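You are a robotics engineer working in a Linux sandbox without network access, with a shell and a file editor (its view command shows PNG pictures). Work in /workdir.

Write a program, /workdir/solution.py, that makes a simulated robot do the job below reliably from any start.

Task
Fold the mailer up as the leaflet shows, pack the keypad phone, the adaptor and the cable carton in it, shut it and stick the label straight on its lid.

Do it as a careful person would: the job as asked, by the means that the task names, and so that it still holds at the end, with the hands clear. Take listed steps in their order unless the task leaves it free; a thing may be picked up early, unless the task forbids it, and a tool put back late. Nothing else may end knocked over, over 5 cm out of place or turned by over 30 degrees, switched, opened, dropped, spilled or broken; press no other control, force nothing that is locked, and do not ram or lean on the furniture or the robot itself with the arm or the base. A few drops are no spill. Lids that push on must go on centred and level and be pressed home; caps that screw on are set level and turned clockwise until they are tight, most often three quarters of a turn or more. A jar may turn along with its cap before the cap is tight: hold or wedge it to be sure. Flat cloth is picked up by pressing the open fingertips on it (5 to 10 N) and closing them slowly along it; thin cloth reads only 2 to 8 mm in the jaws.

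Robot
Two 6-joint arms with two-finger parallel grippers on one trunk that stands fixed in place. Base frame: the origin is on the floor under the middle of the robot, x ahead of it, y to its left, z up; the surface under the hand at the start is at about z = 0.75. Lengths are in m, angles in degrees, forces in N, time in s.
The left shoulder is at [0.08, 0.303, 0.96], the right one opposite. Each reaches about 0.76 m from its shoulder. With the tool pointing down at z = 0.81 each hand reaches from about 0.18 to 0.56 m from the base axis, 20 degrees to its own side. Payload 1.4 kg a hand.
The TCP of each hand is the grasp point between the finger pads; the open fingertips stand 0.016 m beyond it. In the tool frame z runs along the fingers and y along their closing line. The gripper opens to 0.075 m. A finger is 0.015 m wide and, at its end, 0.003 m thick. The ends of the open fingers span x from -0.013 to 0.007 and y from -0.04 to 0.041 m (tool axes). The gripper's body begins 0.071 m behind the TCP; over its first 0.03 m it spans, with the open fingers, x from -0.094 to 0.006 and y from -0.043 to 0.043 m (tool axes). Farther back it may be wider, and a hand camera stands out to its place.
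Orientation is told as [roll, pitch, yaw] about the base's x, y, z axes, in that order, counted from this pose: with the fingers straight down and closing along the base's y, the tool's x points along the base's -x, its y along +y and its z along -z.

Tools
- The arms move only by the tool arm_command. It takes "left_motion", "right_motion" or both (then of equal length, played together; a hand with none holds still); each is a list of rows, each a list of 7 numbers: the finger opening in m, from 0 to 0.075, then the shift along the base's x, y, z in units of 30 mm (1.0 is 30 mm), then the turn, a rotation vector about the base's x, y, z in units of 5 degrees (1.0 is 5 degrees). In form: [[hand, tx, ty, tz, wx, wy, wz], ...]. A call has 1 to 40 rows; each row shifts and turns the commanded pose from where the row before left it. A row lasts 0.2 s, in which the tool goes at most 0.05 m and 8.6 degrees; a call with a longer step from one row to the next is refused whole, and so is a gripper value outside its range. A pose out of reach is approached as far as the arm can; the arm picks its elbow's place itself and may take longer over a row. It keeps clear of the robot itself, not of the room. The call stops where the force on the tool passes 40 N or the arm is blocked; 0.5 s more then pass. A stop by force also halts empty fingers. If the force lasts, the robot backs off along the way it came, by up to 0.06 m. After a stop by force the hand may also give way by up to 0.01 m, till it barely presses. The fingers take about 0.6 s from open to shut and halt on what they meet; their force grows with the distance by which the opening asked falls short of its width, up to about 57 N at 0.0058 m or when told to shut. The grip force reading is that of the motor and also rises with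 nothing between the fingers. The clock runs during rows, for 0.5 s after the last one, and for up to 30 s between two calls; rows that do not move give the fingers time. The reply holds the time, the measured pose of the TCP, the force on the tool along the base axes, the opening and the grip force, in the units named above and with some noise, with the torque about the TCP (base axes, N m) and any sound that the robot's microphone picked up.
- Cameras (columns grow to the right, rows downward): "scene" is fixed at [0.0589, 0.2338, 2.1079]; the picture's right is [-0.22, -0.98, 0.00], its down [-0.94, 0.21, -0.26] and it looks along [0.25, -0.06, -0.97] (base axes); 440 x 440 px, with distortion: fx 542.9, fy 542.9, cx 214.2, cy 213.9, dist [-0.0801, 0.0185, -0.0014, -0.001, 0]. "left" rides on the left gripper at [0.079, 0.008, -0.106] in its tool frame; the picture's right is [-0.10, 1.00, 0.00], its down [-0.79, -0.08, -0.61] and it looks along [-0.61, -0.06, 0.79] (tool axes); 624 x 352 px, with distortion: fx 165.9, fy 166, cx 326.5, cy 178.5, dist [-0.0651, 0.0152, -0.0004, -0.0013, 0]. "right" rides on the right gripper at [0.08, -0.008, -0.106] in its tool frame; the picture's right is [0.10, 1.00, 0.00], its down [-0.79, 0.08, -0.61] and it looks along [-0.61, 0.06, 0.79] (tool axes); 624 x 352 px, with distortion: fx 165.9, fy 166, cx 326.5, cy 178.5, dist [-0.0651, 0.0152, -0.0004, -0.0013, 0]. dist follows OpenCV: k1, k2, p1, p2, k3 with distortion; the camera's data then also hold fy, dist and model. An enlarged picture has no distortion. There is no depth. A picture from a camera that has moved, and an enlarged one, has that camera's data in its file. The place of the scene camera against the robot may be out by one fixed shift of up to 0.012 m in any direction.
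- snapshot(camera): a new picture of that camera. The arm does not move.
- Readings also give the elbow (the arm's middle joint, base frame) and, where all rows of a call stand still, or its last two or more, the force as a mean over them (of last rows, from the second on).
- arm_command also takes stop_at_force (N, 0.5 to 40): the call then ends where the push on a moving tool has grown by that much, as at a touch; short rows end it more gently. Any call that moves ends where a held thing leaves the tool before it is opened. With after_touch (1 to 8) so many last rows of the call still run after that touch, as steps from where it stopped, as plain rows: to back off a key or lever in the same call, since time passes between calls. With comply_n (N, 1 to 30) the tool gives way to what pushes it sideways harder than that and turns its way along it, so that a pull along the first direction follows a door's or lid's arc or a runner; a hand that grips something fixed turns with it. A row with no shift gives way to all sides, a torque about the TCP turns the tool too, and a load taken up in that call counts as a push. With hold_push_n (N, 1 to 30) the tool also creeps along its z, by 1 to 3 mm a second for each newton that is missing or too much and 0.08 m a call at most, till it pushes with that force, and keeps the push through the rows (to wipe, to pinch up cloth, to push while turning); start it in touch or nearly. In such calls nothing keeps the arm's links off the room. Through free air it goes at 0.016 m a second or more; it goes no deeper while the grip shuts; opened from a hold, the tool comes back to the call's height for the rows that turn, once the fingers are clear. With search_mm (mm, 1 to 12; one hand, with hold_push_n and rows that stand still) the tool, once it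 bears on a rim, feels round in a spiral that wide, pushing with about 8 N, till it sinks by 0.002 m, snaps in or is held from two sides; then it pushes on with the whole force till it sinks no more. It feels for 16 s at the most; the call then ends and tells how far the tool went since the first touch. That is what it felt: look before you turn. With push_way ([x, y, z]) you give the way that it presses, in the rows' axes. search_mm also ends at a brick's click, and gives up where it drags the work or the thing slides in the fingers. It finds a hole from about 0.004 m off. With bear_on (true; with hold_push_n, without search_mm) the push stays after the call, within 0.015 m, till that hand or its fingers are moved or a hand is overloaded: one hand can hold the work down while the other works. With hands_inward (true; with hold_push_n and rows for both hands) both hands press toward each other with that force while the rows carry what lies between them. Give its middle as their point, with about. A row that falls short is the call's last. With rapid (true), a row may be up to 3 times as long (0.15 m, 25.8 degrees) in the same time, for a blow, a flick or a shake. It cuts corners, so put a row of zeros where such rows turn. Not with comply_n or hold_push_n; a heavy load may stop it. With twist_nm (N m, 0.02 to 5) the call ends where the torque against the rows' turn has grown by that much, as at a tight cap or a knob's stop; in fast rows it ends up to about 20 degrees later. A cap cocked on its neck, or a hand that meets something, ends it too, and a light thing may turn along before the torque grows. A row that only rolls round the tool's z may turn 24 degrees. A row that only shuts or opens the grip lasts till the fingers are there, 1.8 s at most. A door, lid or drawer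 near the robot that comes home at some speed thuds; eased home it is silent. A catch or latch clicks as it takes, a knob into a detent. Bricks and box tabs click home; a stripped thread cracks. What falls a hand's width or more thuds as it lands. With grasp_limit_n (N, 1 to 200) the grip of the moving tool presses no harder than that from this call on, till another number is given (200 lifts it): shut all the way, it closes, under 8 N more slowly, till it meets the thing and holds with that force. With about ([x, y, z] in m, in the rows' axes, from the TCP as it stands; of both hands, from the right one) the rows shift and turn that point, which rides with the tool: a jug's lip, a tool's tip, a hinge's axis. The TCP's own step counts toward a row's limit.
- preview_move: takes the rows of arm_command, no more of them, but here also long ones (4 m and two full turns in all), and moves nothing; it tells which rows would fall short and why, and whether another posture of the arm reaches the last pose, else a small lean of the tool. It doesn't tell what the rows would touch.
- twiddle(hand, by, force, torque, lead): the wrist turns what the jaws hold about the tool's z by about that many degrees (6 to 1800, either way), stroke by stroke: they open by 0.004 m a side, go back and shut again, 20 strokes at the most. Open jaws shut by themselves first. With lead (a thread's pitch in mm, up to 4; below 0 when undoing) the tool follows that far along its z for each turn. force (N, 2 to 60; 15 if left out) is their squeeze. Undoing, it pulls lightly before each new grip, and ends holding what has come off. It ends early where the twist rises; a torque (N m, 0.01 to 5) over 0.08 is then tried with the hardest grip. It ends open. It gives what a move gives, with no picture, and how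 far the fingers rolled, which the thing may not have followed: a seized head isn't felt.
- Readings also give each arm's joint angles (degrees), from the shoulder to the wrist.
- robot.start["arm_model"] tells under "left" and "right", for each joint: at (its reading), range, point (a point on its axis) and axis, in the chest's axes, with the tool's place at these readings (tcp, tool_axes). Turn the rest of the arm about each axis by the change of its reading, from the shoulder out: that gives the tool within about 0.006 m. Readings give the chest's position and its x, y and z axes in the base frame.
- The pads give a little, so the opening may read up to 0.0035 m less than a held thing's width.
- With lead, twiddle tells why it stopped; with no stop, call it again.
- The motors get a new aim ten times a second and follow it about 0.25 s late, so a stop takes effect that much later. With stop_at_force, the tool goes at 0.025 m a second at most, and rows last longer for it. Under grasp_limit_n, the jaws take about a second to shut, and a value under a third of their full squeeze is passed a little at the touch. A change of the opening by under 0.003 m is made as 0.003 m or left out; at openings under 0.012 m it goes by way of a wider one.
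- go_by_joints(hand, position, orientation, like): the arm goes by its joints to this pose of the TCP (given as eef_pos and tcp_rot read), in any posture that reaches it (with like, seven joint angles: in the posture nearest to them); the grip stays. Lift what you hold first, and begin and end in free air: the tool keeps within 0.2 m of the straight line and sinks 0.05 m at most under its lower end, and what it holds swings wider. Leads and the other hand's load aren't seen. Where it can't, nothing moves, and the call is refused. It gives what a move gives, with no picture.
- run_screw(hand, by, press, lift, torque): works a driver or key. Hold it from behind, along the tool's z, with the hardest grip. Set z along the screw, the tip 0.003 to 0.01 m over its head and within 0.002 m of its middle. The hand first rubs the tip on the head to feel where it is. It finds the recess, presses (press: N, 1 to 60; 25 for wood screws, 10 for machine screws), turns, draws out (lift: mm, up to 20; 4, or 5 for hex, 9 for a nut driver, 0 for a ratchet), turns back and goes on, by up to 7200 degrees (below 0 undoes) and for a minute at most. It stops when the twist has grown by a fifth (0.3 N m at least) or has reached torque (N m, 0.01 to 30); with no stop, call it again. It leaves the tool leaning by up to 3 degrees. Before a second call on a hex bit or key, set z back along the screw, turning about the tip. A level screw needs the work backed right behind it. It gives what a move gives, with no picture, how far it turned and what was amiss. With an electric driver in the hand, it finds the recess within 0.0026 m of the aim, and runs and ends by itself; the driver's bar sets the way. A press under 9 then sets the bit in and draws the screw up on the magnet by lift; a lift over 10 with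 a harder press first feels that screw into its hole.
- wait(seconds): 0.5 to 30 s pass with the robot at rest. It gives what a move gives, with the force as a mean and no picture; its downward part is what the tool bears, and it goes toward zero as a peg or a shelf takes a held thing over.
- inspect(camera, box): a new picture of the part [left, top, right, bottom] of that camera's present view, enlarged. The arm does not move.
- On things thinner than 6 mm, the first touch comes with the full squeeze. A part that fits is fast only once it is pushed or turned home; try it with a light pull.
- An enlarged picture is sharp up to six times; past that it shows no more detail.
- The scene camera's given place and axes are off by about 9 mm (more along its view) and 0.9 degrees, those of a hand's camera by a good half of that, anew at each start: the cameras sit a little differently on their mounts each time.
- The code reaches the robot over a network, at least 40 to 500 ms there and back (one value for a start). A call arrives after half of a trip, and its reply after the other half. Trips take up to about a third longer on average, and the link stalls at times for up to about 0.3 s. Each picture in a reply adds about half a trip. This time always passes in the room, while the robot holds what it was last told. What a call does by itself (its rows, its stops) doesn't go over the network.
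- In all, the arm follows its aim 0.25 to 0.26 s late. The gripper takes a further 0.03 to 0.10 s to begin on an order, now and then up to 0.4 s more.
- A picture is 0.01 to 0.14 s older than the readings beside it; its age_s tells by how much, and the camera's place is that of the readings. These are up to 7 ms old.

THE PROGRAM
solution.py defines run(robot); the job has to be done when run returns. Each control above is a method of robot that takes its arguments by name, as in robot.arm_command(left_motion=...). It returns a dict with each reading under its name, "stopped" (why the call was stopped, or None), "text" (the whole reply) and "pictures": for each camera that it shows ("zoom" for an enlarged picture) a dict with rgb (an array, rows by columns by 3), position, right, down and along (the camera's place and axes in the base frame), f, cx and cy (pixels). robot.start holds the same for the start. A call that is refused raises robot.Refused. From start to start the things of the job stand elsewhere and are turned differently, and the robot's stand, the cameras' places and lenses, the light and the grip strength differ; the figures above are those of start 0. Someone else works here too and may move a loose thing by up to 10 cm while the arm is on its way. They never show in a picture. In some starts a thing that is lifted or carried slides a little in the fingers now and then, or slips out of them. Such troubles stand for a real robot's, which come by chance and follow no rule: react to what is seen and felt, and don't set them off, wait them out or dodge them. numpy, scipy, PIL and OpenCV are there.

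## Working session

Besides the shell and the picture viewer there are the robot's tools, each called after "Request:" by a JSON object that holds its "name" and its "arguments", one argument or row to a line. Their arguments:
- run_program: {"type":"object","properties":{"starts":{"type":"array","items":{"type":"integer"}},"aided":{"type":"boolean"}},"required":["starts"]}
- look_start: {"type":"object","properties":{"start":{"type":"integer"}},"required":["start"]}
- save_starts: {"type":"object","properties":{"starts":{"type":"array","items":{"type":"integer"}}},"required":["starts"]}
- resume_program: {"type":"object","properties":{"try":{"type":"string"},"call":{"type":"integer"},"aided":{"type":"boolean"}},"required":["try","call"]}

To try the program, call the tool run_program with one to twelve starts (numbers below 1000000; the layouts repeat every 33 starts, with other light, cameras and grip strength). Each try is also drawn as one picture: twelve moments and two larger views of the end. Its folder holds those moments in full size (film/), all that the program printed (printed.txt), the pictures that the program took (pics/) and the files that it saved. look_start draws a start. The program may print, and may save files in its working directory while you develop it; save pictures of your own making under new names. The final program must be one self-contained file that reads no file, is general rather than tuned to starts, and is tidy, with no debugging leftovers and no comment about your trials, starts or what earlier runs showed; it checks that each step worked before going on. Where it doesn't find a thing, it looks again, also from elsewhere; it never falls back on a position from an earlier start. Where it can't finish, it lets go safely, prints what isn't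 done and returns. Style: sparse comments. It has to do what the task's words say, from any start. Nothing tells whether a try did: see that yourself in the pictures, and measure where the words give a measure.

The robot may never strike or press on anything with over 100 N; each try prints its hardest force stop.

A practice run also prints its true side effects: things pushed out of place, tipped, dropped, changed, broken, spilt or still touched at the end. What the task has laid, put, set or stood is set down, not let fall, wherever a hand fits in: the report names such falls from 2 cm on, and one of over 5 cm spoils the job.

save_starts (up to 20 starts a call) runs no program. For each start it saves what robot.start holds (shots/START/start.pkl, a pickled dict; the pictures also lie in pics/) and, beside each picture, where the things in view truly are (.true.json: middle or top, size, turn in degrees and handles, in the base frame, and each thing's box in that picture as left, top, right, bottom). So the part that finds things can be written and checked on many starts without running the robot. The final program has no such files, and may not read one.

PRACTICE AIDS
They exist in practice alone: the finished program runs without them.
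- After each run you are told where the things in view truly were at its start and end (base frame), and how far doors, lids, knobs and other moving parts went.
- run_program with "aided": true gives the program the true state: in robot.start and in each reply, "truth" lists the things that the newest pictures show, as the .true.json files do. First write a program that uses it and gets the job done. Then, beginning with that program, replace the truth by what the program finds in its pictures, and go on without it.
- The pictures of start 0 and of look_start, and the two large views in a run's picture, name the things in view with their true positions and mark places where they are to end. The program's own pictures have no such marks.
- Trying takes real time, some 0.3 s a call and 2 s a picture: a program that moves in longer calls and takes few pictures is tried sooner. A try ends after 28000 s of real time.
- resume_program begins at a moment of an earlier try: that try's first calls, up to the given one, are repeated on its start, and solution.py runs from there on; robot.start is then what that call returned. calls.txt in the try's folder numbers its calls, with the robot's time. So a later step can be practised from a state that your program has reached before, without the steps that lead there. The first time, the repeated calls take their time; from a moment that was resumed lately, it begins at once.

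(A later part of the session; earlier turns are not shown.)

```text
truly, at the end (base frame, m): mailer middle [0.386, 0.112, 0.751], turned -82.0 degrees; cable carton middle [0.385, 0.141, 0.779], turned 98.0 degrees; label middle [0.383, 0.111, 0.814], turned -82.0 degrees; green lead middle [0.303, 0.501, 0.752]; blue lead middle [0.303, 0.613, 0.752]; green plug middle [0.412, 0.525, 0.756], turned -90.0 degrees; blue plug middle [0.411, 0.589, 0.755], turned -90.0 degrees; green plug middle [0.412, 0.477, 0.756], turned -90.0 degrees; blue plug middle [0.41, 0.637, 0.754], turned -90.0 degrees; yellow plug middle [0.414, 0.699, 0.755], turned -90.0 degrees; label feeder middle [0.461, -0.221, 0.787], turned -86.0 degrees; mailer left wall top middle [0.373, 0.203, 0.815], turned to 83.3 degrees (shut 90.0, open 0.0); mailer left front ear middle [0.343, 0.199, 0.782], turned to 89.5 degrees (shut 90.0, open 0.0); mailer left outer wall middle [0.372, 0.207, 0.783], turned to 89.6 degrees (shut 90.0, open 0.0); mailer left inner wall middle [0.373, 0.2, 0.784], turned to 96.0 degrees (shut 90.0, open 0.0); mailer left lid wing middle [0.375, 0.196, 0.789], turned to 90.0 degrees (shut 90.0, open 0.0)
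truly, parts that move: mailer front wall turns from 90 (shut) to 0 (open) degrees: 0 at the start, 0 to 97.6 on the way, 89.3 at the end; mailer right front ear turns from 90 (shut) to 0 (open) degrees: -0 at the start, -0 to 171.8 on the way, 89.5 at the end; mailer left front ear turns from 90 (shut) to 0 (open) degrees: -0 at the start, -0 to 172 on the way, 89.5 at the end; mailer right outer wall turns from 90 (shut) to 0 (open) degrees: -0 at the start, -1.6 to 90.4 on the way, 89.6 at the end; mailer back wall turns from 90 (shut) to 0 (open) degrees: -0 at the start, -0.1 to 143.8 on the way, 91.1 at the end; mailer left outer wall turns from 90 (shut) to 0 (open) degrees: -0 at the start, -0 to 90.4 on the way, 89.6 at the end; mailer left inner wall turns from 90 (shut) to 0 (open) degrees: 0 at the start, 0 to 110 on the way, 96 at the end; mailer right wall top turns from 90 (shut) to 0 (open) degrees: 0 at the start, -0.9 to 97.8 on the way, 82.2 at the end
The mailer is folded, packed, shut and labelled.

start 1022: the program ran to its end; ended at 927 s after 573 calls; force stops 0; side effects: none; picture: runs/100_start1022/film.png
truly, at the start (base frame, m): mailer middle [0.434, 0.085, 0.751], turned -79.0 degrees; keypad phone middle [0.374, 0.376, 0.758], turned 110.0 degrees; mailer inside top [0.438, 0.086, 0.753], turned -79.0 degrees; adaptor middle [0.508, 0.472, 0.761], turned -110.0 degrees; cable carton middle [0.573, 0.357, 0.759], turned 13.0 degrees; label middle [0.558, -0.219, 0.825], turned -51.0 degrees; green lead middle [0.403, 0.551, 0.752]; blue lead middle [0.403, 0.663, 0.752]; mailer right inner wall middle [0.472, -0.108, 0.751], turned to 0.0 degrees (shut 90.0, open 0.0); label feeder middle [0.598, -0.187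, 0.787], turned -51.0 degrees; green plug middle [0.512, 0.527, 0.756], turned -90.0 degrees; green plug middle [0.512, 0.575, 0.756], turned -90.0 degrees; mailer right front ear middle [0.374, -0.045, 0.751], turned to -0.0 degrees (shut 90.0, open 0.0); mailer right wall top middle [0.466, -0.074, 0.751], turned to 0.0 degrees (shut 90.0, open 0.0); mailer left inner wall middle [0.396, 0.278, 0.751], turned to 0.0 degrees (shut 90.0, open 0.0); blue plug middle [0.511, 0.639, 0.755], turned -90.0 degrees
truly, at the end (base frame, m): mailer middle [0.412, 0.05, 0.751], turned -90.0 degrees; keypad phone middle [0.374, 0.376, 0.758], turned 110.0 degrees; mailer inside top [0.416, 0.05, 0.753], turned -90.0 degrees; adaptor middle [0.508, 0.472, 0.761], turned -110.0 degrees; cable carton middle [0.577, 0.327, 0.759], turned 12.0 degrees; label middle [0.558, -0.219, 0.825], turned -51.0 degrees; green lead middle [0.403, 0.551, 0.752]; blue lead middle [0.403, 0.663, 0.752]; green plug middle [0.512, 0.527, 0.756], turned -90.0 degrees; green plug middle [0.512, 0.575, 0.756], turned -90.0 degrees; blue plug middle [0.511, 0.639, 0.755], turned -90.0 degrees; blue plug middle [0.51, 0.687, 0.754], turned -90.0 degrees; mailer left inner wall middle [0.412, 0.234, 0.79], turned to 24.9 degrees (shut 90.0, open 0.0); yellow plug middle [0.514, 0.749, 0.755], turned -90.0 degrees; mailer right inner wall middle [0.412, -0.147, 0.753], turned to 0.4 degrees (shut 90.0, open 0.0); mailer left wall top middle [0.412, 0.211, 0.766], turned to 13.1 degrees (shut 90.0, open 0.0)
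truly, parts that move: mailer right inner wall turns from 90 (shut) to 0 (open) degrees: 0 at the start, 0 to 1.3 on the way, 0.4 at the end; mailer right front ear turns from 90 (shut) to 0 (open) degrees: -0 at the start, -0 to 172 on the way, 88.4 at the end; mailer right wall top turns from 90 (shut) to 0 (open) degrees: 0 at the start, -0.9 to 1.5 on the way, 0.5 at the end; mailer left inner wall turns from 90 (shut) to 0 (open) degrees: 0 at the start, 0 to 98.8 on the way, 24.9 at the end; mailer left wall top turns from 90 (shut) to 0 (open) degrees: 0 at the start, -5.5 to 69.7 on the way, 13.1 at the end; mailer front wall turns from 90 (shut) to 0 (open) degrees: 0 at the start, 0 to 99 on the way, 49.4 at the end; mailer back wall turns from 90 (shut) to 0 (open) degrees: -0 at the start, -0 to 143.5 on the way, 68.9 at the end; mailer left outer wall turns from 90 (shut) to 0 (open) degrees: -0 at the start, -0.1 to 90.4 on the way, 2.9 at the end
Stopped: the end walls do not stand. Not done: fold left side, fold right side, pack all, fold flaps, shut, stick label
```

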